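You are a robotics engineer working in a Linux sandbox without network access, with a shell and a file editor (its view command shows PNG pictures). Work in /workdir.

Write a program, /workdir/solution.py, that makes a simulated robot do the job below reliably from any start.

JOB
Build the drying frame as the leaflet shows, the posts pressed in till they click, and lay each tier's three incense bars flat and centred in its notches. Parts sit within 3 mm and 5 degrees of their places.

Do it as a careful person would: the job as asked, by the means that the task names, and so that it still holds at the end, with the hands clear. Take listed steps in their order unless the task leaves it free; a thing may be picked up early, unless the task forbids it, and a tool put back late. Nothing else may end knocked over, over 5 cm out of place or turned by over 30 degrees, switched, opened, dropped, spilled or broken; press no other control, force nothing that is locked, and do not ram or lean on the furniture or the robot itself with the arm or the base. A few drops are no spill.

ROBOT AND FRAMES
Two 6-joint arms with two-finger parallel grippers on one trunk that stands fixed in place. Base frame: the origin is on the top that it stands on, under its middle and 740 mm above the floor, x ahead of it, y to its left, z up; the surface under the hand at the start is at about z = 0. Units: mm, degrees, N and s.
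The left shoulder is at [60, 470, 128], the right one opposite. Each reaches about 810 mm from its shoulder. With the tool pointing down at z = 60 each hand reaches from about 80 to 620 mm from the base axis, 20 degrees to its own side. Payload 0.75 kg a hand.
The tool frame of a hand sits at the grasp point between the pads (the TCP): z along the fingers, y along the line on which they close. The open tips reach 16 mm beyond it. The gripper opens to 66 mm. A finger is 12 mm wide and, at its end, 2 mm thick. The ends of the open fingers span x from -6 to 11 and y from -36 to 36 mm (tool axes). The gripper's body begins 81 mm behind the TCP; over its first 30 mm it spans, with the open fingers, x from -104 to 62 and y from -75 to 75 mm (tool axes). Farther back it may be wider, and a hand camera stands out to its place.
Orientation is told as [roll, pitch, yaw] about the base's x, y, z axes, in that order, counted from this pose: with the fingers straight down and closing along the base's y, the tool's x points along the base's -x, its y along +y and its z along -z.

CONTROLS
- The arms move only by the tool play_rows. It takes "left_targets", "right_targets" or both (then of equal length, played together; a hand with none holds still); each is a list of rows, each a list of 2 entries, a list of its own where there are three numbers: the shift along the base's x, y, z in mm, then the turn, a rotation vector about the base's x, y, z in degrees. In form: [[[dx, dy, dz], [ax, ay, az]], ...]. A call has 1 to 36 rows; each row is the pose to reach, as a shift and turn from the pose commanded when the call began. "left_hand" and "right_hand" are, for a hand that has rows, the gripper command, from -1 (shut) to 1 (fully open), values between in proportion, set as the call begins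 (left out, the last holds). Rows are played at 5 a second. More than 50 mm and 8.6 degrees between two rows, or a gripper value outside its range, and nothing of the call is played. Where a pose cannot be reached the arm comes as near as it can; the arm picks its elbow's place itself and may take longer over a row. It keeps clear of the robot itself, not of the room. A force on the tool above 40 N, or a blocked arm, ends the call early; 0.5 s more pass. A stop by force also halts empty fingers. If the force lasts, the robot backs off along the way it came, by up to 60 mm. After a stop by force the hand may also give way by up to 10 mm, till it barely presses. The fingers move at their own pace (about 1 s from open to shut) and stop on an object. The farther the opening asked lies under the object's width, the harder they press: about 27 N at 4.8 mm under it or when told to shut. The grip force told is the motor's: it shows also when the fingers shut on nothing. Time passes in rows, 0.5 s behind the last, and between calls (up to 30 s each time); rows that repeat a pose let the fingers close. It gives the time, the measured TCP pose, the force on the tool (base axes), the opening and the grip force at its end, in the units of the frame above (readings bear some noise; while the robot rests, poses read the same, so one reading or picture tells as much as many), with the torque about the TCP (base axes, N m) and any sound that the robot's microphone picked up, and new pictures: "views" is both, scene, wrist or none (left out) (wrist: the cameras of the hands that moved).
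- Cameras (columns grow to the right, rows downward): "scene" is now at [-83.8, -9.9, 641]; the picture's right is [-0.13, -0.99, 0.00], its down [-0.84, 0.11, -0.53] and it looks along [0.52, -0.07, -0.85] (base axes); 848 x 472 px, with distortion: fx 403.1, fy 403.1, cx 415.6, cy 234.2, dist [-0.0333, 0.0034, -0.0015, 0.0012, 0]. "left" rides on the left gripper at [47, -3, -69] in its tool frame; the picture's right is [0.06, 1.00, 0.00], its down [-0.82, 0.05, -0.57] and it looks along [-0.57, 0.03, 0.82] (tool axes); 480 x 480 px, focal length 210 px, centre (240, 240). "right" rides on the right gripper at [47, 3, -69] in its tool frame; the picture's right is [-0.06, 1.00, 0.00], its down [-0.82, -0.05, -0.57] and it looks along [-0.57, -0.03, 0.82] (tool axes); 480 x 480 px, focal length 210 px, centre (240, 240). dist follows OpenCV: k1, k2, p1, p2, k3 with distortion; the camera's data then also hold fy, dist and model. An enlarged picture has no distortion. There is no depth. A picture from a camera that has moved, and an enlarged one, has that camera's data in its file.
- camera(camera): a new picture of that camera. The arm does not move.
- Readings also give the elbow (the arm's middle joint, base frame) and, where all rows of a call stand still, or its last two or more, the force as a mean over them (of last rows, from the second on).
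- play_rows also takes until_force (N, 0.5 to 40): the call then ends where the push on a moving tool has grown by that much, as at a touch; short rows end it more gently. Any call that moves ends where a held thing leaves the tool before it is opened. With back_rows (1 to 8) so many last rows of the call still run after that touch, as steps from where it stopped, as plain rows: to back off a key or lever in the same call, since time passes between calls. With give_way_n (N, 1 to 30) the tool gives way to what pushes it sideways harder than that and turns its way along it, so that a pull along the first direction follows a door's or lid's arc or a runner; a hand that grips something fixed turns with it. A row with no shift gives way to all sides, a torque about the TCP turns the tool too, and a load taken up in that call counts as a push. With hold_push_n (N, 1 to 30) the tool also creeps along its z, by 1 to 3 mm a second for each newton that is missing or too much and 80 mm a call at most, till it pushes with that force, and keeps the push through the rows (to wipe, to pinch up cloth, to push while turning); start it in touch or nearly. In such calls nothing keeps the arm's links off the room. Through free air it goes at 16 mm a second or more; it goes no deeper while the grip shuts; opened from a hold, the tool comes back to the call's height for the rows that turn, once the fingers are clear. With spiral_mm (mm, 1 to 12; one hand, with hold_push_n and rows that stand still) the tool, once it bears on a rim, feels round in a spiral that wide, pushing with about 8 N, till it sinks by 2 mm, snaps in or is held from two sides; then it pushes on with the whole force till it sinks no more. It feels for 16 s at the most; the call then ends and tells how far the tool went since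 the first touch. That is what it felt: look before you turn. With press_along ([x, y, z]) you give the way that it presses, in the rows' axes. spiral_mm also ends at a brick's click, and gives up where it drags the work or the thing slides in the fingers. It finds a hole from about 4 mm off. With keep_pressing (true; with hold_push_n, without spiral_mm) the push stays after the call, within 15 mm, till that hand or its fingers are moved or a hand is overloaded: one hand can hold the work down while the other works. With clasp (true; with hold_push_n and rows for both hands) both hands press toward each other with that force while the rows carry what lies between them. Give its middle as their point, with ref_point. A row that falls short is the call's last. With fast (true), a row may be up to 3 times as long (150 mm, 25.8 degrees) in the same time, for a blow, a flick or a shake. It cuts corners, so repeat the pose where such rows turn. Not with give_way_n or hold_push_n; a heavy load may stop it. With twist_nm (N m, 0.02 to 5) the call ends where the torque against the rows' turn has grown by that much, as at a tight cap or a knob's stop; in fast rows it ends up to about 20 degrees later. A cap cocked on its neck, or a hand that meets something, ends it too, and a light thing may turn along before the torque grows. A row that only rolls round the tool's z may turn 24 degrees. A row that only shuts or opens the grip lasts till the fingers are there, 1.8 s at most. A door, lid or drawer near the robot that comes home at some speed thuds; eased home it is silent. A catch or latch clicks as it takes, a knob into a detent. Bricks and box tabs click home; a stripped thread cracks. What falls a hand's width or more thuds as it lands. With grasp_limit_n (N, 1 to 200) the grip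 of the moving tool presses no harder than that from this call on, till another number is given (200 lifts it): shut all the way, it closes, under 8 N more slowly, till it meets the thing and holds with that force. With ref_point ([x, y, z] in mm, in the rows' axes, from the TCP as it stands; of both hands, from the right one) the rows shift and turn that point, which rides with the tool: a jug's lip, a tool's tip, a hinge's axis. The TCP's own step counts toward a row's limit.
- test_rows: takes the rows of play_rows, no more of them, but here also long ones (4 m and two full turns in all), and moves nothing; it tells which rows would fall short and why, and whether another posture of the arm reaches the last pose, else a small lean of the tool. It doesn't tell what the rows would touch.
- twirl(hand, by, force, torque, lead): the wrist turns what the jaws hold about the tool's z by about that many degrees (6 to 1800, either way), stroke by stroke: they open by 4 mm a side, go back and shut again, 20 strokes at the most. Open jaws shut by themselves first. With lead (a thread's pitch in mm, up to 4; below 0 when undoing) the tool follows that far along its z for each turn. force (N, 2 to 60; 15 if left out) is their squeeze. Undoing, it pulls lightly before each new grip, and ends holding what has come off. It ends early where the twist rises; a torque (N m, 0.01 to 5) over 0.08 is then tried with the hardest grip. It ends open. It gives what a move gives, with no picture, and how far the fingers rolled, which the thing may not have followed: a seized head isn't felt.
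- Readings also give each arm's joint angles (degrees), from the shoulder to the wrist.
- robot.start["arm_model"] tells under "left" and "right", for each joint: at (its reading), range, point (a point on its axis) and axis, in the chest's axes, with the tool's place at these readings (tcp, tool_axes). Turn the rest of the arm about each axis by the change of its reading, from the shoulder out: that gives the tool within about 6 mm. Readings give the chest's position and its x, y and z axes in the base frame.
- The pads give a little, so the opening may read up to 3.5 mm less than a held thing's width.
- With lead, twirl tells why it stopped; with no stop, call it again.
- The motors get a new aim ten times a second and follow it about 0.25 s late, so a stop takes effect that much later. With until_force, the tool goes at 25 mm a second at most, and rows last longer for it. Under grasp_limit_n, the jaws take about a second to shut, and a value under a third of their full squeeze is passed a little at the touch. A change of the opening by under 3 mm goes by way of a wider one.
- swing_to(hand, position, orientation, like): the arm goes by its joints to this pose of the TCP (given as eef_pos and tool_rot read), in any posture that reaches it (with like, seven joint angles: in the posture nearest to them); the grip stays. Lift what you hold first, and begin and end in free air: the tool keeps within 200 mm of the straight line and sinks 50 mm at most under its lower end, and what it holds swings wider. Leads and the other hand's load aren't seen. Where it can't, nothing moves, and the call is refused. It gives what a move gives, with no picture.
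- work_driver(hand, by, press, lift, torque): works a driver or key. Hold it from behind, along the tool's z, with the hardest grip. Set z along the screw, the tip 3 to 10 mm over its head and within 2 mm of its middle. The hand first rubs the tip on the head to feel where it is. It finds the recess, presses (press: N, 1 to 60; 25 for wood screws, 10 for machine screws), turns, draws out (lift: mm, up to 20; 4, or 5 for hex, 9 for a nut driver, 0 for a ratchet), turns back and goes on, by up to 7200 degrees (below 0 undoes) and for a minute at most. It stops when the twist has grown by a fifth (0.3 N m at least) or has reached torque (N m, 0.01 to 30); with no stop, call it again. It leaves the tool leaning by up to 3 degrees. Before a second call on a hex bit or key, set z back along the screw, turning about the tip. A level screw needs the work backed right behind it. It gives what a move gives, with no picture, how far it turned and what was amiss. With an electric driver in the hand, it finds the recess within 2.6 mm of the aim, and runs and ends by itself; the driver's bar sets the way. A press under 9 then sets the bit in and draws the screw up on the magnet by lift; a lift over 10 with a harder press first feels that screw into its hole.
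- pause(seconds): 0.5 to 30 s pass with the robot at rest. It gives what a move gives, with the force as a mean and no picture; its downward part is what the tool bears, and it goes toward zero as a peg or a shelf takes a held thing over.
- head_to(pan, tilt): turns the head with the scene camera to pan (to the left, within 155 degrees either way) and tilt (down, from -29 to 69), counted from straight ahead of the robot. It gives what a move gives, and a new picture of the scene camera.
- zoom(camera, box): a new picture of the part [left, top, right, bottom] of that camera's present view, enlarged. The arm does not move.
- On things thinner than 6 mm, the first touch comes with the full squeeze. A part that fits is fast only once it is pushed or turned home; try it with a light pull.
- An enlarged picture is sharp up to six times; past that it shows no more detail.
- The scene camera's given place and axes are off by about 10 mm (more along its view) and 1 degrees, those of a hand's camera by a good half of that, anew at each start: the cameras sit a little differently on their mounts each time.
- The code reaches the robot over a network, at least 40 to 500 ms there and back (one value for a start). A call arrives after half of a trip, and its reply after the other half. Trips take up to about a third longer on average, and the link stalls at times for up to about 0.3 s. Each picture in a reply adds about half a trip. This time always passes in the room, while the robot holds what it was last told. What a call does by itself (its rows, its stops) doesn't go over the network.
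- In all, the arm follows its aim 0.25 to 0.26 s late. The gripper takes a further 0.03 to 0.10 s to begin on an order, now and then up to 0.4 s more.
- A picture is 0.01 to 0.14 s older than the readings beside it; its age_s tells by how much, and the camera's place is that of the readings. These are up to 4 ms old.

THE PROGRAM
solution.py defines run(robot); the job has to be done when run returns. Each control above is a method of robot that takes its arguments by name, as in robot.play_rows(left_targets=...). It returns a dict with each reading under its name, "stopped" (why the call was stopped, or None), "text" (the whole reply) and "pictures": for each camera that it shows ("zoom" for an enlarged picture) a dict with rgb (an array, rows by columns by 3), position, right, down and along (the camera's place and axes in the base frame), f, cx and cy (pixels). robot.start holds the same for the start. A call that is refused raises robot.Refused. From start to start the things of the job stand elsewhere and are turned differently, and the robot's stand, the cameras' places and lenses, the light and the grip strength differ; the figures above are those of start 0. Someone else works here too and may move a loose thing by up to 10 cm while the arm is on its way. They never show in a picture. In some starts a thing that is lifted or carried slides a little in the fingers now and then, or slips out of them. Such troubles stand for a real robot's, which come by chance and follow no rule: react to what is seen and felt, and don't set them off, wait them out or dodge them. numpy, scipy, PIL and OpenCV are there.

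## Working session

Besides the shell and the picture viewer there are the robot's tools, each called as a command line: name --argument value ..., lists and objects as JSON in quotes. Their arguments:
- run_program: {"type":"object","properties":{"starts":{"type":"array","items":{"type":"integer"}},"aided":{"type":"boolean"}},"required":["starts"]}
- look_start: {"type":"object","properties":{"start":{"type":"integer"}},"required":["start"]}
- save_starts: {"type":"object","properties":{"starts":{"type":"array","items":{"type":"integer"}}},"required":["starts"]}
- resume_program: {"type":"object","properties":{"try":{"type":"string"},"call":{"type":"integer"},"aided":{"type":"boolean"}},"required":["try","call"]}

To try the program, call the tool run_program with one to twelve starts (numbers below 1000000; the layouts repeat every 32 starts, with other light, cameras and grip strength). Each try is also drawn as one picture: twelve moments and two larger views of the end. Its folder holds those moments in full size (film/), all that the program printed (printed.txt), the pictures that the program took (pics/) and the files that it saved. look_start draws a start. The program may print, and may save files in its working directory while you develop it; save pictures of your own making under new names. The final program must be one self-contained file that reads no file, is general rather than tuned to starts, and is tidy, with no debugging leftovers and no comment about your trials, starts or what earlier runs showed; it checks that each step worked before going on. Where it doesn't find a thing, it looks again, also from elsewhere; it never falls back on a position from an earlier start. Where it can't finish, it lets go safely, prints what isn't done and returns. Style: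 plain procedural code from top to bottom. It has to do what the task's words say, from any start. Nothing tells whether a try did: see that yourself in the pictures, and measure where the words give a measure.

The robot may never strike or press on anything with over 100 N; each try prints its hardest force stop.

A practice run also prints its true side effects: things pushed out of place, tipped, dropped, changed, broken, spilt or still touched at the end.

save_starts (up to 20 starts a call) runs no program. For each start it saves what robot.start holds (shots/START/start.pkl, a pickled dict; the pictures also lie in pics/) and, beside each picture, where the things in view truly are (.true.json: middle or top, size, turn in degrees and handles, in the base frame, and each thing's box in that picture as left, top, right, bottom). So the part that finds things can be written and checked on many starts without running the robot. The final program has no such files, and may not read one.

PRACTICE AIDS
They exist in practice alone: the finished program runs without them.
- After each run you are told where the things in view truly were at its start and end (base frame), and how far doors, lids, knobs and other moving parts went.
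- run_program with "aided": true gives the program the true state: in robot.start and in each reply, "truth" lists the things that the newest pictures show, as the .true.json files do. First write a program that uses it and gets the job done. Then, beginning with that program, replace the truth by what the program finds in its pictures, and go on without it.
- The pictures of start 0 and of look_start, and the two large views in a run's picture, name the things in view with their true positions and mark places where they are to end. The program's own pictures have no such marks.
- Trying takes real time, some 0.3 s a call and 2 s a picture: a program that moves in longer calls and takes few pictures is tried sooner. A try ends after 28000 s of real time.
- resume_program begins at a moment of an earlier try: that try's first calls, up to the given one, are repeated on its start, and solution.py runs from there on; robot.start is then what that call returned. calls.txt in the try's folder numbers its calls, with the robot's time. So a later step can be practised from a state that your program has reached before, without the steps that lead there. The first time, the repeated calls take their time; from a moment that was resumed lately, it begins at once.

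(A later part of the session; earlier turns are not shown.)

```bash
cd /workdir && cat src/f_find.py
```

```text
# ---------------------------------------------------------------- finding the things

NEEDED = {"base": 1, "holder": 1, "post": 4, "rail": 6, "green": 3, "red": 3, "yellow": 3}
STEPS = {("post", 0): "the posts",
         ("rail", 0): "the lowest rails", ("green", 0): "the green bars",
         ("rail", 1): "the middle rails", ("red", 1): "the red bars",
         ("rail", 2): "the top rails", ("yellow", 2): "the yellow bars"}
HOLDER_SEATS = [shift(x, 0, 51) @ turn("y", -90) for x in (-69.75, -23.25, 23.25, 69.75)]
ROLLS = {"rail": (0, 90, -90, 180), **{colour: (0, 90) for colour in TIERS}}
CELL = 3.5
PLAN = np.stack(np.meshgrid(np.arange(-190, 820, CELL), np.arange(-680, 680, CELL), indexing="ij"), -1)


def things_of(kind):
    return [thing for thing in world.things if thing.kind == kind]


def parts_of(things):
    return [(SHAPES[thing.kind], thing.pose) for thing in things]


def without(things, *left_out):
    return [thing for thing in things if not any(thing is other for other in left_out)]


def corners_of(part, pose):
    return carry(pose, CORNERS * part.size / 2)


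def spine_of(part, pose):
    return carry(pose, np.outer(np.linspace(-0.46, 0.46, 24), [part.size[0], 0, 0]))


def roll_of(kind, pose):
    """By how much a part has rolled off its proper side."""
    return max(ROLLS.get(kind, (0,)), key=lambda roll: (pose @ turn("x", -roll))[2, 2])


def rolled_size(part, roll):
    return np.abs(turn("x", roll)[:3, :3] @ part.size)


def stands(thing):
    return abs(thing.pose[2, 0]) > 0.9


def lies_flat(kind, pose):
    """Whether both ends of a part rest on the table."""
    length, _, height = rolled_size(SHAPES[kind], roll_of(kind, pose))
    return pose[2, 3] + abs(pose[2, 0]) * length / 2 < height / 2 + 4


def lies_awry(thing):
    if thing.kind == "post":
        return not any(norm((thing.pose - holder.pose @ seat)[:3, 3]) < 15
                       for holder in things_of("holder") for seat in HOLDER_SEATS)
    return roll_of(thing.kind, thing.pose) != 0 or not lies_flat(thing.kind, thing.pose)


def level_doubt(pose, slide, spin, rise=0.0, tilt=0.0):
    """A doubt given along the table's axes, turned into the frame of the pose."""
    return np.kron(np.eye(2), pose[:3, :3].T) * [slide, slide, rise, tilt, tilt, spin]


def levelled(view, found, model):
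    """The pose found, slid along the line of sight to the height of the model pose and given its tilt."""
    eye = view.eye.pose[:3, 3]
    ray = found[:3, 3] - eye
    pose = turn("z", gap(model, found)[5]) @ model
    pose[:3, 3] = eye + ray * (model[2, 3] - eye[2]) / ray[2]
    return pose


def seen_at(view, image, points, pose, outside=0.0):
    pixels = project(view, points, pose).astype(np.float32)
    return cv2.remap(image, pixels, None, cv2.INTER_LINEAR, borderValue=outside)


def from_above(view, mask, height, outside=0.0):
    """A mask of the picture as it lies on the plan of the table, at that height."""
    points = np.dstack([PLAN, np.zeros(PLAN.shape[:2])])
    return seen_at(view, mask.astype(np.float32), points, shift(z=height), outside)


def covered_by(view, parts):
    mask = np.zeros(view.size[::-1], np.uint8)
    for part, pose in parts:
        corners = corners_of(part, pose)
        if ((corners - view.eye.pose[:3, 3]) @ view.eye.pose[:3, 2]).min() > 5:
            cv2.fillConvexPoly(mask, cv2.convexHull(project(view, corners).round().astype(np.int32)), 1)
    return cv2.dilate(mask, np.ones((3, 3))) > 0


def filled(view, part, pose, others):
    """How much of the part's length has its colour in the picture, and how much of that length is in sight."""
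    spine = spine_of(part, pose)
    pixels = project(view, spine)[None]
    free = ((pixels[0] > 0) & (pixels[0] < view.size - 1)).all(1)
    free &= ~hidden(view.eye.pose[:3, 3], spine, blocks_of(parts_of(others)))
    free &= colour_at(view, view.layers, COLOURS.index("robot"), pixels)[0] < 0.5
    own = colour_at(view, view.layers, COLOURS.index(part.colour), pixels)[0] > 0.4
    return own[free].sum() / max(free.sum(), 1), free.mean()


def relief(margin):
    """How high the known things stand over the plan of the table, all widened by the margin."""
    heights = np.zeros(PLAN.shape[:2], np.float32)
    boxes = [carry(pose, CORNERS * (half + [margin, margin, 1])) for pose, half in blocks_of(parts_of(world.things))]
    for corners in sorted(boxes, key=lambda corners: corners[:, 2].max()):
        cells = ((corners[:, :2] - PLAN[0, 0]) / CELL).round().astype(np.int32)
        cv2.fillConvexPoly(heights, cv2.convexHull(cells[:, ::-1].copy()), corners[:, 2].max())
    return heights


def resting_poses(heights, points, angle, length, height):
    """How a rod with that heading comes to rest on a relief, with its middle over each of the points."""
    level, along = turn("z", angle), np.linspace(-length / 2, length / 2, 16 if heights.any() else 2)
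    half = len(along) // 2
    cells = (points[:, None] + np.outer(along, level[:2, 0]) - PLAN[0, 0]) / CELL
    below = sample(heights, cells[..., ::-1])
    slopes = (below[:, None, half:] - below[:, :half, None]) / (along[half:] - along[:half, None])
    middles = (below[:, :half, None] - slopes * along[:half, None]).reshape(len(points), -1)
    pitch = np.arctan(slopes.reshape(len(points), -1)[np.arange(len(points)), middles.argmax(1)])
    poses = level @ turn("y", -np.degrees(pitch))
    poses[:, :3, 3] = np.c_[points, middles.max(1) + height / 2 / np.cos(pitch)]
    return poses


def likely_places(view, part, roll, count):
    """The resting poses in which the most unexplained colour lies in the shape of the part."""
    length, width, height = rolled_size(part, roll)
    heights, known = relief(min(width / 2 - 3, 10)), parts_of(world.things)
    own = view.masks[part.colour] & ~covered_by(view, [each for each in known if each[0].colour == part.colour])
    unseen = (view.masks["robot"] | covered_by(view, known)) & ~own
    highest, possible = cv2.dilate(heights, np.ones((41, 41))), False
    for level in (0, 12, 30, 60, 90) if world.upset else (0,):
        near = cv2.dilate(from_above(view, own, level + height / 2) * world.table, np.ones((15, 15))) > 0.5
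        possible |= near & (level <= highest) & (from_above(view, own | unseen, level + height / 2, outside=1) > 0.5)
    points = PLAN[possible & (world.table > 0)]
    points = points[::len(points) // 5000 + 1]
    if not len(points):
        return []
    along, across = (np.linspace(-1, 1, min(int(side / 14) + 2, 11)) for side in (length, width))
    inside = np.array([(u * (length / 2 - 4), v * (width / 2 - 4), 0) for u in along for v in across])
    around = np.array([(u, v, 0) for u in along for v in (-1, 1)] + [(u, v / 2, 0) for u in (-1, 1) for v in across])
    around = around * (np.array([length, width, 0]) / 2 + height / 2 + 5)
    own, evidence = own.astype(np.float32), (own + 0.3 * unseen).astype(np.float32)
    best, poses, places = np.zeros(len(points)), np.zeros((len(points), 4, 4)), []
    for angle in range(0, 180, 4):
        resting = resting_poses(heights * world.upset, points, angle, length, height)
        scores = seen_at(view, evidence, inside, resting, 0.3).mean(1) - seen_at(view, own, around, resting).mean(1)
        poses[scores > best], best = resting[scores > best], np.maximum(best, scores)
    while len(places) < count and best.max() > 0.42:
        top = poses[np.argmax(best)]
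        places.append(top @ turn("x", roll))
        best[(np.abs(carry(inv(top), poses[:, :3, 3])) < [0.8 * length, width, 8]).all(1)] = 0
    return places


def test_place(view, kind, pose, doubt, others):
    """Fits a thing near a pose. Its score is high only if both its edges and its colour are there."""
    if kind == "holder":
        return test_holder(view, pose, doubt, others)
    body = guess(pose, doubt, [(SHAPES[kind], np.eye(4))])
    fit([view], [body], parts_of(others))
    colour, body.in_sight = filled(view, SHAPES[kind], body.pose, others)
    body.score = body.match[0] * colour ** 2
    return body


def test_holder(view, pose, doubt, others):
    """The holder is dark and partly hidden by its posts, so these are fitted with it and its colour decides."""
    parts = [(SHAPES["holder"], np.eye(4))] + [(SHAPES["post"], seat) for seat in HOLDER_SEATS]
    others = [thing for thing in others if thing.kind != "post"]
    bodies = [guess(pose @ shift(slide * norm(doubt[0])), doubt, parts) for slide in (0, -2, 2, -4, 4)]
    for body in bodies:
        fit([view], [body], parts_of(others))
    body = max(bodies, key=lambda each: each.match[0])
    top = [filled(view, SHAPES["holder"], body.pose @ shift(0, side, 12), others) for side in (-15, 15)]
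    body.score, body.in_sight = max(top)
    return body


def overlaps(kind, pose, things):
    """Whether a thing in this pose would lie within one of the others."""
    spine = spine_of(SHAPES[kind], pose)
    return any((np.abs(carry(inv(thing.pose), spine)) < SHAPES[thing.kind].size / 2).all(1).mean() > 0.25
               for thing in things)


def add_thing(kind, pose, slot=None):
    world.things.append(Record(kind=kind, pose=pose, slot=slot, foot_known=pose[2, 0] > 0.9))


def forget(thing):
    world.things = without(world.things, thing)


def lacking(kind):
    return NEEDED[kind] - len(things_of(kind))


def sits_in(thing, slot):
    return thing.slot is not None and norm((thing.slot - slot)[:3, 3]) < 1


def placed_in(kind, tier):
    return [thing for thing in world.things for slot in slots_of(kind, tier) if sits_in(thing, slot)]


def free_slots(kind, tier):
    return [slot for slot in slots_of(kind, tier) if not any(sits_in(thing, slot) for thing in world.things)]


def steps_left():
    return [step for step in STEPS if free_slots(*step)]


def find_seated_posts(view):
    """Looks for posts in the holder and, after a mishap, for one that has dropped into a hole of the base."""
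    seats = [holder.pose @ seat for holder in things_of("holder") for seat in HOLDER_SEATS]
    seats += [shift(z=3) @ world.base.pose @ slot for slot in free_slots("post", 0) if world.upset]
    for pose in seats:
        if lacking("post") and not overlaps("post", pose, world.things):
            body = test_place(view, "post", pose, level_doubt(pose, 2, 0, 0.5, 1 + 2 * world.upset), world.things)
            dbg("seat", body.pose[:3, 3], body.match, body.score, body.in_sight)  #D
            if body.score > 0.3:
                add_thing("post", body.pose)


def test_threaded(view, slot, others):
    """The best fit of a rail that hangs on its posts, at any height over its slot."""
    poses = [shift(z=height) @ world.base.pose @ slot for height in np.arange(0, entry_height("rail", slot) + 6, 12)]
    bodies = [test_place(view, "rail", pose, level_doubt(pose, 0.7, 0.4, 4, 0.5 + 2 * (pose is not poses[0])), others)
              for pose in poses]
    return max(bodies, key=lambda body: body.score + 0.1 * (body is bodies[0]))


def find_threaded_rails(view):
    """Looks for a rail that has dropped onto its posts."""
    due = [slot for kind, tier in steps_left()[:1] if kind == "rail" for slot in free_slots(kind, tier)]
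    for slot in due if lacking("rail") else []:
        body = test_threaded(view, slot, world.things)
        dbg("threaded", body.pose[:3, 3], body.match, body.score, body.in_sight)  #D
        if lacking("rail") and body.score > 0.65:
            add_thing("rail", world.base.pose @ slot, slot)


def sight_doubt(view, pose):
    """The doubt that one picture leaves about a part: in depth, in tilt toward the camera, and in roll."""
    ray = unit((inv(pose) @ view.eye.pose)[:3, 3])
    ways = np.c_[np.r_[12 * ray, 0, 0, 0], np.r_[0, 0, 0, 12 * unit(np.cross(ray, [1, 0, 0]))],
                 np.diag([6, 0.7, 0.7, 8, 0.7, 0.7])]
    return np.linalg.cholesky(ways @ ways.T)


def second_view(thing, first):
    """A hand's view of a lying part, some 50 degrees round it from the first view; None if there is none."""
    def bearing(eye):
        _, side, up = (turn("z", -heading(thing.pose)) @ (eye - thing.pose)[:, 3])[:3]
        return np.degrees(np.arctan2(side, up))

    wanted = bearing(first.eye.pose) - 50 * np.sign(bearing(first.eye.pose))
    spine, blocks = spine_of(SHAPES[thing.kind], thing.pose), blocks_of(parts_of(without(world.things, thing)))
    options = []
    for arm in [arm for arm in world.arms if not arm.load]:
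        for q in viewpoints(arm, thing.pose[:3, 3], 170) + viewpoints(arm, thing.pose[:3, 3], 230):
            eye = tool_at(arm, q) @ arm.mount
            cost = abs(bearing(eye) - wanted) + 50 * hidden(eye[:3, 3], spine, blocks).mean()
            cost += norm(q - arm.rest) / 10 + norm((eye - thing.pose)[:, 3]) / 6 + world.random.uniform(0, 10)
            options.append((cost, arm, tool_at(arm, q)))
    if not options:
        return None
    _, arm, pose = min(options, key=lambda each: each[0])
    set_grip(arm, 66)
    go_to(arm, pose)
    view = hand_view(arm)
    park(arm)
    return view


def triangulate(thing, first, second):
    """Ties the second view to the things around, and fits a part to both views in each way that it may have rolled."""
    part, others = SHAPES[thing.kind], without(world.things, thing, *[arm.load for arm in world.arms])
    landmarks = [other for other in others if other.slot is not None or not lies_awry(other)]
    second.eye = guess(second.eye.pose, [2, 2, 2, 0.2, 0.2, 0.2])
    fit([second], [guess(np.eye(4), np.zeros(6), parts_of(landmarks))], parts_of([thing]), sought=[])
    dbg("tied", second.eye.doubt @ second.eye.steps)  #D
    eye, bodies = second.eye.pose, []
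    for roll in ROLLS.get(thing.kind, (0,)):
        pose = thing.pose @ turn("x", roll - roll_of(thing.kind, thing.pose))
        body = guess(pose, sight_doubt(first, pose), [(part, np.eye(4))])
        second.eye = guess(eye, [0.7, 0.7, 0.7, 0.1, 0.1, 0.1])
        fit([first], [body], parts_of(others), sought=[], reaches=(8, 4))
        fit([second, first], [body], parts_of(others))
        body.score = body.match.mean() * filled(second, part, body.pose, others)[0] ** 2 + 0.03 * (roll == 0)
        dbg("two views", roll, body.pose[:3, 3], body.pose[2, :2], body.match, body.shown, body.score, second.eye.steps[:3])  #D
        snap(f"two{roll}_", [second, first], [body])  #D
        bodies.append(body)
    return max(bodies, key=lambda body: body.score)


def examine(thing, first, score):
    """One picture tells little about how a fallen part lies, so a second one has to bear it out."""
    second = second_view(thing, first)
    body = triangulate(thing, first, second) if second else Record(pose=thing.pose, score=score - 0.25)
    if body.score < 0.55:
        forget(thing)
        world.mirages.append(thing)
    elif lies_flat(thing.kind, body.pose):
        roll = roll_of(thing.kind, body.pose)
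        flat = shift(z=rolled_size(SHAPES[thing.kind], roll)[2] / 2) @ turn("z", heading(body.pose)) @ turn("x", roll)
        thing.pose = levelled(first, body.pose, flat)
    else:
        thing.pose = body.pose


def find_lying(view, kind):
    """Looks for parts of a kind that lie on the table or, after a mishap, any way up and on other things."""
    found = []
    for roll in (ROLLS.get(kind, (0,)) if world.upset else (0,)) if lacking(kind) else ():
        for pose in likely_places(view, SHAPES[kind], roll, lacking(kind) + 3):
            flat = lies_flat(kind, pose)
            body = test_place(view, kind, pose, level_doubt(pose, 5, 3, 8, 0.5 if flat else 6), world.things)
            dbg("place", kind, roll, flat, body.pose[:3, 3], heading(body.pose), body.pose[2, 0], body.match, body.score, body.in_sight)  #D
            if body.score > (0.4 if world.upset else 0.5):
                found.append((body.score + 0.03 * flat, levelled(view, body.pose, pose) if flat else body.pose))
    for score, pose in sorted(found, key=lambda each: -each[0]):
        if lacking(kind) and not overlaps(kind, pose, world.things + world.mirages):
            add_thing(kind, pose)
            if world.upset and kind != "holder":
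                examine(world.things[-1], view, score)


def find_missing(view):
    """Adds the things that the view shows and that are not known yet."""
    find_lying(view, "base")
    find_lying(view, "holder")
    find_seated_posts(view)
    if world.upset:
        find_threaded_rails(view)
    for kind in ("rail", *TIERS, "post"):
        find_lying(view, kind)


def frame_things():
    return [world.base] + [thing for thing in world.things if thing.slot is not None]


def loose_things():
    return without(world.things, *frame_things(), *[arm.load for arm in world.arms])


def frame_parts():
    """The frame as far as it is built, in the frame of its base. The bars are too lumpy to go by."""
    return [(SHAPES[thing.kind], inv(world.base.pose) @ thing.pose) for thing in frame_things() if thing.kind not in TIERS]


def laid_bars():
    return [thing for thing in frame_things() if thing.kind in TIERS]


def move_frame(pose):
    world.base.pose = pose
    for thing in frame_things()[1:]:
        thing.pose = pose @ thing.slot


def locate_frame(view, others):
    """Follows the frame if it has slid a little on the table."""
    frame = guess(world.base.pose, [3, 3, 0, 0, 0, 1], frame_parts())
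    fit([view], [frame], others)
    dbg("frame", frame.doubt @ frame.steps, frame.match)  #D
    if frame.match[0] < 0.5:
        raise Trouble("the frame is not where it was")
    move_frame(frame.pose)


def find_frame(view):
    """Looks for the frame where it was and all around."""
    frames = [guess(world.base.pose, [3, 3, 0, 0, 0, 1], frame_parts())]
    frames += [guess(world.base.pose @ shift(x, y), [22, 22, 0, 0, 0, 10], frame_parts())
               for x in (0, -35, 35, -70, 70, -105, 105) for y in (0, -50, 50, -100, 100)]
    for tried, frame in enumerate(frames, 1):
        fit([view], [frame], parts_of(laid_bars()))
        if frame.match[0] > 0.75:
            break
    frame = max(frames[:tried], key=lambda frame: frame.match[0])
    dbg("find frame", tried, gap(world.base.pose, frame.pose), frame.match)  #D
    if frame.match[0] < 0.5:
        raise Trouble("the frame is not in sight")
    move_frame(frame.pose)


def forget_moved(view):
    """Follows the loose things that have shifted a little, and forgets those that have left their places."""
    for thing in loose_things():
        doubt = level_doubt(thing.pose, 2, 1, 3, 0.5)
        body = test_place(view, thing.kind, thing.pose, doubt, without(world.things, thing))
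        if body.in_sight > 0.3 and body.score < (0.3 if thing.kind == "post" else 0.45):
            dbg("gone", thing.kind, thing.pose[:3, 3], body.score, body.in_sight)  #D
            forget(thing)
        elif min(body.score, body.match[0]) > 0.7 and norm((body.pose - thing.pose)[:3, 3]) > 3:
            thing.pose = levelled(view, body.pose, thing.pose)


def find_table(view):
    """Measures the blue table top; the walls stand at its far and right edges."""
    blue = PLAN[cv2.morphologyEx(from_above(view, view.masks["table"], 0), cv2.MORPH_OPEN, np.ones((9, 9))) > 0.5]
    if len(blue) < 5000:
        raise Trouble("the table is not in sight")
    low, high = np.percentile(blue, [0.1, 99.9], axis=0)
    world.far, world.right = high[0], min(low[1], -585)
    world.table = ((PLAN > low) & (PLAN < high)).all(-1).astype(np.float32)


def find_leaflet(view):
    """The foot of the leaflet, which leans against the far wall behind the base: x and both ends in y."""
    x, y = world.base.pose[:2, 3]
    paper = from_above(view, ~np.any(list(view.masks.values()), 0), 0)
    paper = cv2.morphologyEx(paper, cv2.MORPH_OPEN, np.ones((3, 3))) > 0.5
    cells = PLAN[paper & (PLAN[..., 0] > x + 95) & (PLAN[..., 0] < world.far - 100) & (np.abs(PLAN[..., 1] - y) < 330)]
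    if len(cells) < 300:
        return world.far - 205, y - 270, y + 270
    foot = np.percentile(cells[:, 0], 1)
    low, high = np.percentile(cells[cells[:, 0] < foot + 45, 1], [1, 99])
    return foot - 3, min(low - 8, high - 420), max(high + 8, low + 420)
```

```bash
cd /workdir && cat src/g_plan.py src/h_cal.py
```

```text
# ---------------------------------------------------------------- keeping clear of things

FAR_ENOUGH, TRAVEL_ROOM, WORK_ROOM = 30.0, 20.0, 3.0
# Slices of a finger: x range, thickness, z range.
FINGER = [(-4, 10, 3.7, 10, 16), (-6, 11, 6, 5, 10), (-8, 12, 8.2, 0, 5), (-13, 14, 12.5, -10, 0),
          (-22, 20, 18, -30, -10), (-32, 28, 26, -81, -30)]
# Boxes of the arm: the frame they ride on and two opposite corners.
ARM_BOXES = [(1, (-25, -36, 130), (75, 36, 315)), (2, (-30, -30, 0), (30, 30, 285)),
             (6, (-116, -24, -140), (-28, 24, -81)), (6, (-28, -76, -111), (28, 76, -81)),
             (6, (28, -13, -111), (63, 13, -68)), (6, (-38, -38, -228), (38, 38, -111))]


def box(low, high, pose=np.eye(4)):
    low, high = np.array(low, float), np.array(high, float)
    return pose @ shift(*(low + high) / 2), np.abs(high - low) / 2


def arm_boxes(arm, path, width, load=None):
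    """The arm's boxes all along a path; load is a held (shape, pose in the tool frame)."""
    frames = links(arm, np.atleast_2d(path))
    boxes = [(frame, *box(low, high)) for frame, low, high in ARM_BOXES]
    boxes += [(6, *box((x0, side * width / 2, z0), (x1, side * (width / 2 + thick), z1)))
              for side in (-1, 1) for x0, x1, thick, z0, z1 in FINGER]
    if load:
        boxes.append((6, load[1], load[0].size / 2))
    return np.stack([frames[frame] @ pose for frame, pose, _ in boxes], 1), np.array([half for *_, half in boxes])


def obstacles(arm, *left_out, extra=(), brush=(0, 0, 0)):
    """All the boxes that this arm has to keep clear of. Brush is how far along x, y and z it may graze things."""
    foot, low, high = world.leaflet
    boxes = [box((-400, -900, -50), (900, 900, -1.5)), box((world.far, -900, 0), (1200, 900, 900)),
             box((-400, -1000, 0), (900, world.right, 900)),
             box((0, low, 0), (80, high, 320), shift(foot) @ turn("y", 29)),
             box((-36, -36, 0), (36, 36, 800)), box((-52, -52, 0), (52, 52, 20))]
    for each in world.arms:
        x, y, z = each.shoulder
        boxes += [box((x - 92, y - 92, 0), (x + 92, y + 92, 25)), box((x - 58, y - 58, 0), (x + 58, y + 58, z + 35))]
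        if each is not arm:
            poses, halves = arm_boxes(each, each.rest, 66)
            boxes += zip(poses[0], halves)
    things = without(world.things, *[each.load for each in world.arms], *left_out)
    boxes += [(pose, (part.size / 2 - brush @ pose[:3, :3] ** 2).clip(1)) for part, pose in parts_of(things)]
    boxes += [(pose, part.size / 2) for part, pose in extra]
    return np.array([pose for pose, _ in boxes]), np.array([half for _, half in boxes])


def separation(pose_a, half_a, pose_b, half_b):
    """For pairs of boxes: the widest gap between them along any of their separating axes."""
    a, b = np.swapaxes(pose_a[:, :3, :3], 1, 2), np.swapaxes(pose_b[:, :3, :3], 1, 2)
    axes = unit(np.concatenate([a, b, np.cross(a[:, :, None], b[:, None]).reshape(-1, 9, 3) + 1e-6], 1))
    spans = np.abs(axes @ pose_a[:, :3, :3]) @ half_a[..., None] + np.abs(axes @ pose_b[:, :3, :3]) @ half_b[..., None]
    return (np.abs(axes @ (pose_b[:, :3, 3:] - pose_a[:, :3, 3:])) - spans).max((1, 2))


def room_at(arm, postures, width, around, load=None):
    """The room that the arm has in each of these postures; below zero where it cannot be."""
    postures = np.atleast_2d(postures)
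    if len(postures) > 400:
        return np.concatenate([room_at(arm, half, width, around, load) for half in np.array_split(postures, 2)])
    possible = ((postures > JOINT_LOW) & (postures < JOINT_HIGH)).all(1)
    rooms = np.full(len(postures), -1.0)
    if not possible.any():
        return rooms
    poses, halves = arm_boxes(arm, postures[possible], width, load)
    room = np.full(len(poses), FAR_ENOUGH)
    spans, other_spans = ((np.abs(p[..., :3, :3]) @ h[..., None])[..., 0] for p, h in ((poses, halves), around))
    apart = np.abs(poses[:, :, None, :3, 3] - around[0][:, :3, 3]) - spans[:, :, None] - other_spans
    point, own, other = np.nonzero(apart.max(-1) < FAR_ENOUGH)
    np.minimum.at(room, point, separation(poses[point, own], halves[own], around[0][other], around[1][other]))
    point, link, own = np.array(np.meshgrid(range(len(poses)), [0, 1], [2, 3, len(halves) - 1])).reshape(3, -1)
    np.minimum.at(room, point, 3 * separation(poses[point, link], halves[link], poses[point, own], halves[own]))
    rooms[possible] = room
    return rooms


def room_along(arm, path, width, around, load=None):
    """The room at each point of a path; there is none where the joints would have to jump."""
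    smooth = np.r_[True, np.abs(np.diff(path, axis=0)).max(1) < 25]
    return np.where(smooth, room_at(arm, path, width, around, load), -1.0)


def way_out(arm, pose, width, around, load=None):
    """A straight path from a tool pose into the open, as steep and then as short as can be; or None."""
    least = min(WORK_ROOM, room_at(arm, joints_for(arm, pose), width, around, load)[0] - 0.3)
    slopes = [(turn("z", np.arange(0, 360, 24)) @ turn("y", lean))[:, :3, 2] for lean in (12, 25, 45, 70)]
    for ways in [[np.array([0, 0, 1.0]), -pose[:3, 2]]] + slopes:
        paths = []
        for path in [tool_line(arm, pose, shift(*200 * way) @ pose) for way in ways]:
            room = room_along(arm, path, width, around, load)
            ends = np.flatnonzero((room > TRAVEL_ROOM + 2) & (np.minimum.accumulate(room) > max(least, 0)))
            if len(ends):
                paths.append((ends[0] - room[:ends[0] + 1].min(), path[:ends[0] + 1]))
        if paths:
            return min(paths, key=lambda each: each[0])[1]
    return None


def way_up(arm, width, around, load):
    """From a tight spot straight up: into the open, or as far as the arm reaches."""
    path = np.vstack([joints(arm), tool_line(arm, tool(arm), shift(z=160) @ tool(arm))[1:]])
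    path = path[np.logical_and.accumulate(((path > JOINT_LOW - 3) & (path < JOINT_HIGH + 3)).all(1))]
    if not len(path):
        return joints(arm)[None]
    clear = np.flatnonzero(room_at(arm, path, width, around, load) > TRAVEL_ROOM + 2)
    return path[:clear[0] + 1] if len(clear) else path


def way_between(arm, start, end, width, around, load=None):
    """A path through the open between two joint positions: direct, or else by way of one or two others."""
    def free(one, other):
        return room_along(arm, joint_line(one, other), width, around, load).min() >= least

    least = min(TRAVEL_ROOM, room_at(arm, start, width, around, load)[0] - 1)
    if free(start, end):
        return joint_line(start, end)
    random = np.random.default_rng(0)
    vias = start + (end - start) * random.uniform(0, 1, (600, 1))
    vias += (random.normal(size=(600, 6)) * [20, 20, 25, 25, 30, 40] - [0, 15, 0, 0, 0, 0]) * random.uniform(0.2, 1.5, (600, 1))
    vias = list(vias[room_at(arm, vias, width, around, load) >= FAR_ENOUGH])
    weights = np.array([2, 2, 1.5, 1, 1, 0.7])
    vias.sort(key=lambda via: norm((via - start) * weights) + norm((via - end) * weights))
    firsts, lasts = [], []
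    for via in vias:
        firsts += [via] if free(start, via) else []
        lasts += [via] if free(via, end) else []
        for first, last in [(a, b) for a in firsts for b in lasts if a is via or b is via][::-1][:12]:
            if free(first, last):
                return np.vstack([joint_line(start, first), joint_line(first, last), joint_line(last, end)])
    raise Trouble("there is no free way for the arm")


def load_of(arm):
    return (SHAPES[arm.load.kind], arm.in_hand) if arm.load else None


def run_path(arm, path, step=30.0):
    """Follows a path that should be free, and makes sure that the arm has got to its end."""
    stopped = follow(arm, path, step)
    if stopped:
        raise Trouble(f"the {arm.name} arm was stopped: {stopped}")
    if norm(gap(tool(arm), tool_at(arm, path[-1]))[:3]) > 15:
        raise Trouble(f"the {arm.name} arm fell short")


def go_to(arm, pose):
    """Takes the tool out into the open, across, and in to the pose."""
    width, around, load = opening(arm), obstacles(arm), load_of(arm)
    leave, enter = (way_out(arm, end, width, around, load) for end in (tool(arm), pose))
    if leave is None:
        leave = way_up(arm, width, around, load)
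    if enter is None:
        raise Trouble("there is no free way to that place")
    across = way_between(arm, leave[-1], enter[-1], width, around, load)
    arm.parked = False
    if len(leave) > 3:
        run_path(arm, leave, 14)
    else:
        across = np.vstack([leave, across])
    if len(enter) > 3:
        run_path(arm, across)
        run_path(arm, enter[::-1], 14)
    else:
        run_path(arm, np.vstack([across, enter[::-1]]))


def park(*arms):
    for arm in arms:
        if not arm.parked:
            go_to(arm, tool_at(arm, arm.rest))
            arm.parked = True


def go_straight(arm, pose, step=12.0, free=True):
    """Moves the tool along a straight line. Returns by how much the pads miss their goal."""
    path = tool_line(arm, tool(arm), pose)
    if np.isnan(path).any():
        raise Trouble("the place is out of reach")
    stopped = follow(arm, path, step, free)
    if stopped:
        raise Trouble(f"the {arm.name} arm was stopped: {stopped}")
    return (carry(tool(arm), [PAD]) - carry(pose, [PAD]))[0]


def settle(arm, pose, points, within):
    """Brings the tool to a nearby pose, till the points that it carries are that close to their goals."""
    for _ in range(5):
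        miss = carry(tool(arm), points) - carry(pose, points)
        dbg("settle", gap(pose, tool(arm)))  #D
        if norm(miss * [1, 1, 0.5], axis=1).max() < within:
            return
        go_straight(arm, pose)


# ---------------------------------------------------------------- calibration

# The unknowns: for each arm six joint offsets and six of its camera's mount, then x, y and turn of the base.
CALIBRATION_DOUBT = np.array(2 * [2, 1.5, 1.5, 3, 2, 2.5, 4, 4, 4, 0.4, 0.4, 0.4] + [25, 25, 2.5])


def built_mount(arm):
    side = -SIDES[arm.name]
    return shift(47, 2.8 * side, -67.8) @ turn("z", 3.45 * side) @ turn("y", -35.1) @ turn("z", 90)


def calibrated(values, arm, base):
    """The joint offsets, camera mount and base pose that these values stand for."""
    own = values[:12] if arm is world.arms[0] else values[12:24]
    return own[:6], built_mount(arm) @ pose_of(own[6:]), base @ pose_of([*values[24:26], 0, 0, 0, values[26]])


def expected_eye(values, shot, base):
    """Where the camera of a shot should be, seen from the tool or from the base."""
    offsets, mount, base = calibrated(values, shot.arm, base)
    return mount if shot.joints is None else inv(base) @ tool_at(shot.arm, shot.joints + offsets) @ mount


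def eye_slopes(values, shot, base):
    eye = expected_eye(values, shot, base)
    return eye, np.array([six_of(inv(eye) @ expected_eye(values + 0.01 * step, shot, base)) / 0.01
                          for step in np.eye(len(values))]).T


def measure_eye(shot, values, spread, base):
    """Finds the camera's pose in a shot, starting from what is known so far."""
    eye, slopes = eye_slopes(values, shot, base)
    doubt = np.linalg.cholesky(1.5 * slopes @ spread @ slopes.T + np.diag([2, 2, 2, 0.3, 0.3, 0.3]) ** 2)
    shot.view.eye = guess(eye, doubt)
    body = guess(np.eye(4), np.zeros(6), [(shot.part, np.eye(4))])
    certainty = fit([shot.view], [body])[6:, 6:] - 0.999 * np.eye(6)
    play_in_joints = [0.3, 0.3, 0.3, 0.05, 0.05, 0.05] if shot.joints is None else [0.7, 0.7, 0.7, 0.12, 0.12, 0.12]
    shot.weight = inv(2 * doubt @ inv(certainty) @ doubt.T + np.diag(play_in_joints) ** 2)
    shot.eye, shot.good = shot.view.eye.pose, body.match[0] > 0.6 and body.shown[0] > 25
    dbg("eye", shot.arm.name, shot.joints is None, six_of(inv(eye) @ shot.eye), body.match, body.shown)  #D


def solve_calibration(values, shots, base):
    for _ in range(2):
        certainty = np.diag(CALIBRATION_DOUBT ** -2)
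        pull = -certainty @ values
        for shot in [shot for shot in shots if shot.good]:
            eye, slopes = eye_slopes(values, shot, base)
            miss = six_of(inv(eye) @ shot.eye)
            weight = shot.weight / (1 + (len(shots) > 6) * (miss @ shot.weight @ miss) / 40)
            certainty += slopes.T @ weight @ slopes
            pull += slopes.T @ weight @ miss
        values = values + np.linalg.solve(certainty, pull)
    return values, inv(certainty)


def viewpoints(arm, point, distance):
    """Postures in which the hand's camera looks down on a point from about that far."""
    random, around, postures = np.random.default_rng(1), obstacles(arm), []
    inward = -45 * SIDES[arm.name]
    for _ in range(400):
        pose = (turn("z", inward + random.uniform(-70, 70)) @ turn("y", -random.uniform(0, 50))
                @ turn("z", random.choice([0, 180, 180]) + random.uniform(-50, 50)) @ DOWN)
        sight = (pose @ arm.mount)[:3, :3] @ unit([0, -0.35, 1])
        pose[:3, 3] = point - distance * random.uniform(1, 1.3) * sight - pose[:3, :3] @ arm.mount[:3, 3]
        q = joints_for(arm, pose)
        if sight[2] < -0.7 and q[2] > 35 and q[4] > 25 and abs(q[5]) < 150 and pose[2, 3] > distance - 80:
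            wobbles = [joints_for(arm, wobble @ pose) for wobble in (shift(z=-25), shift(25))]
            if room_at(arm, [q] + wobbles, 66, around).min() >= FAR_ENOUGH:
                postures.append(q)
    return postures


def varied_viewpoints(arm, point, count):
    """Tool poses from which the hand's camera sees a point, as different in their joints as can be."""
    postures, weights = viewpoints(arm, point, 230), [2, 2, 1, 1, 1, 0.6]
    chosen = postures[:1]
    while 0 < len(chosen) < min(count, len(postures)):
        chosen.append(max(postures, key=lambda q: min(norm((q - other) * weights) for other in chosen)))
    return [tool_at(arm, q) for q in sorted(chosen, key=lambda q: q[5] * SIDES[arm.name])]


def calibrate_arms():
    """Shows each hand's camera the base from many sides and solves for the true joints, mounts and base."""
    base, shots = world.base.pose, []
    values, spread = np.zeros(27), np.diag(CALIBRATION_DOUBT ** 2)
    for arm in world.arms:
        for number, pose in enumerate(varied_viewpoints(arm, base[:3, 3], 7)):
            go_to(arm, pose)
            set_grip(arm, (66, 30)[number % 2])
            view = hand_view(arm)
            for q, part in ((None, finger_shape(opening(arm))), (read_joints(arm), SHAPES["base"])):
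                shots.append(Record(arm=arm, view=view, joints=q, part=part))
                measure_eye(shots[-1], values, spread, base)
            values, spread = solve_calibration(values, shots, base)
            arm.offsets, arm.mount, _ = calibrated(values, arm, base)
        park(arm)
    for shot in shots:
        measure_eye(shot, values, spread, base)
    values, spread = solve_calibration(values, shots, base)
    for arm in world.arms:
        arm.offsets, arm.mount, world.base.pose = calibrated(values, arm, base)
        if sum(shot.good for shot in shots if shot.arm is arm and shot.joints is not None) < 4:
            raise Trouble(f"the {arm.name} camera does not find the base")
    dbg("calibration", values, np.sqrt(np.diag(spread)), "base", world.base.pose[:3, 3], heading(world.base.pose))  #D


def calibrate_scene(doubt):
    """Finds the scene camera's true pose from an enlarged picture of the base."""
    view = scene_view(corners_of(SHAPES["base"], world.base.pose) + CORNERS * [30, 30, 0], doubt)
    body = test_place(view, "base", world.base.pose, np.zeros(6), without(world.things, world.base))
    dbg("scene camera", six_of(inv(view.eye.first) @ view.eye.pose), body.match)  #D
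    if body.match[0] < 0.6:
        raise Trouble("the base is not where it was")
    correction = inv(view.eye.first) @ view.eye.pose
    world.scene_error = world.scene_error @ correction
    world.scene.eye = guess(world.scene.eye.pose @ correction, np.zeros(6))
```

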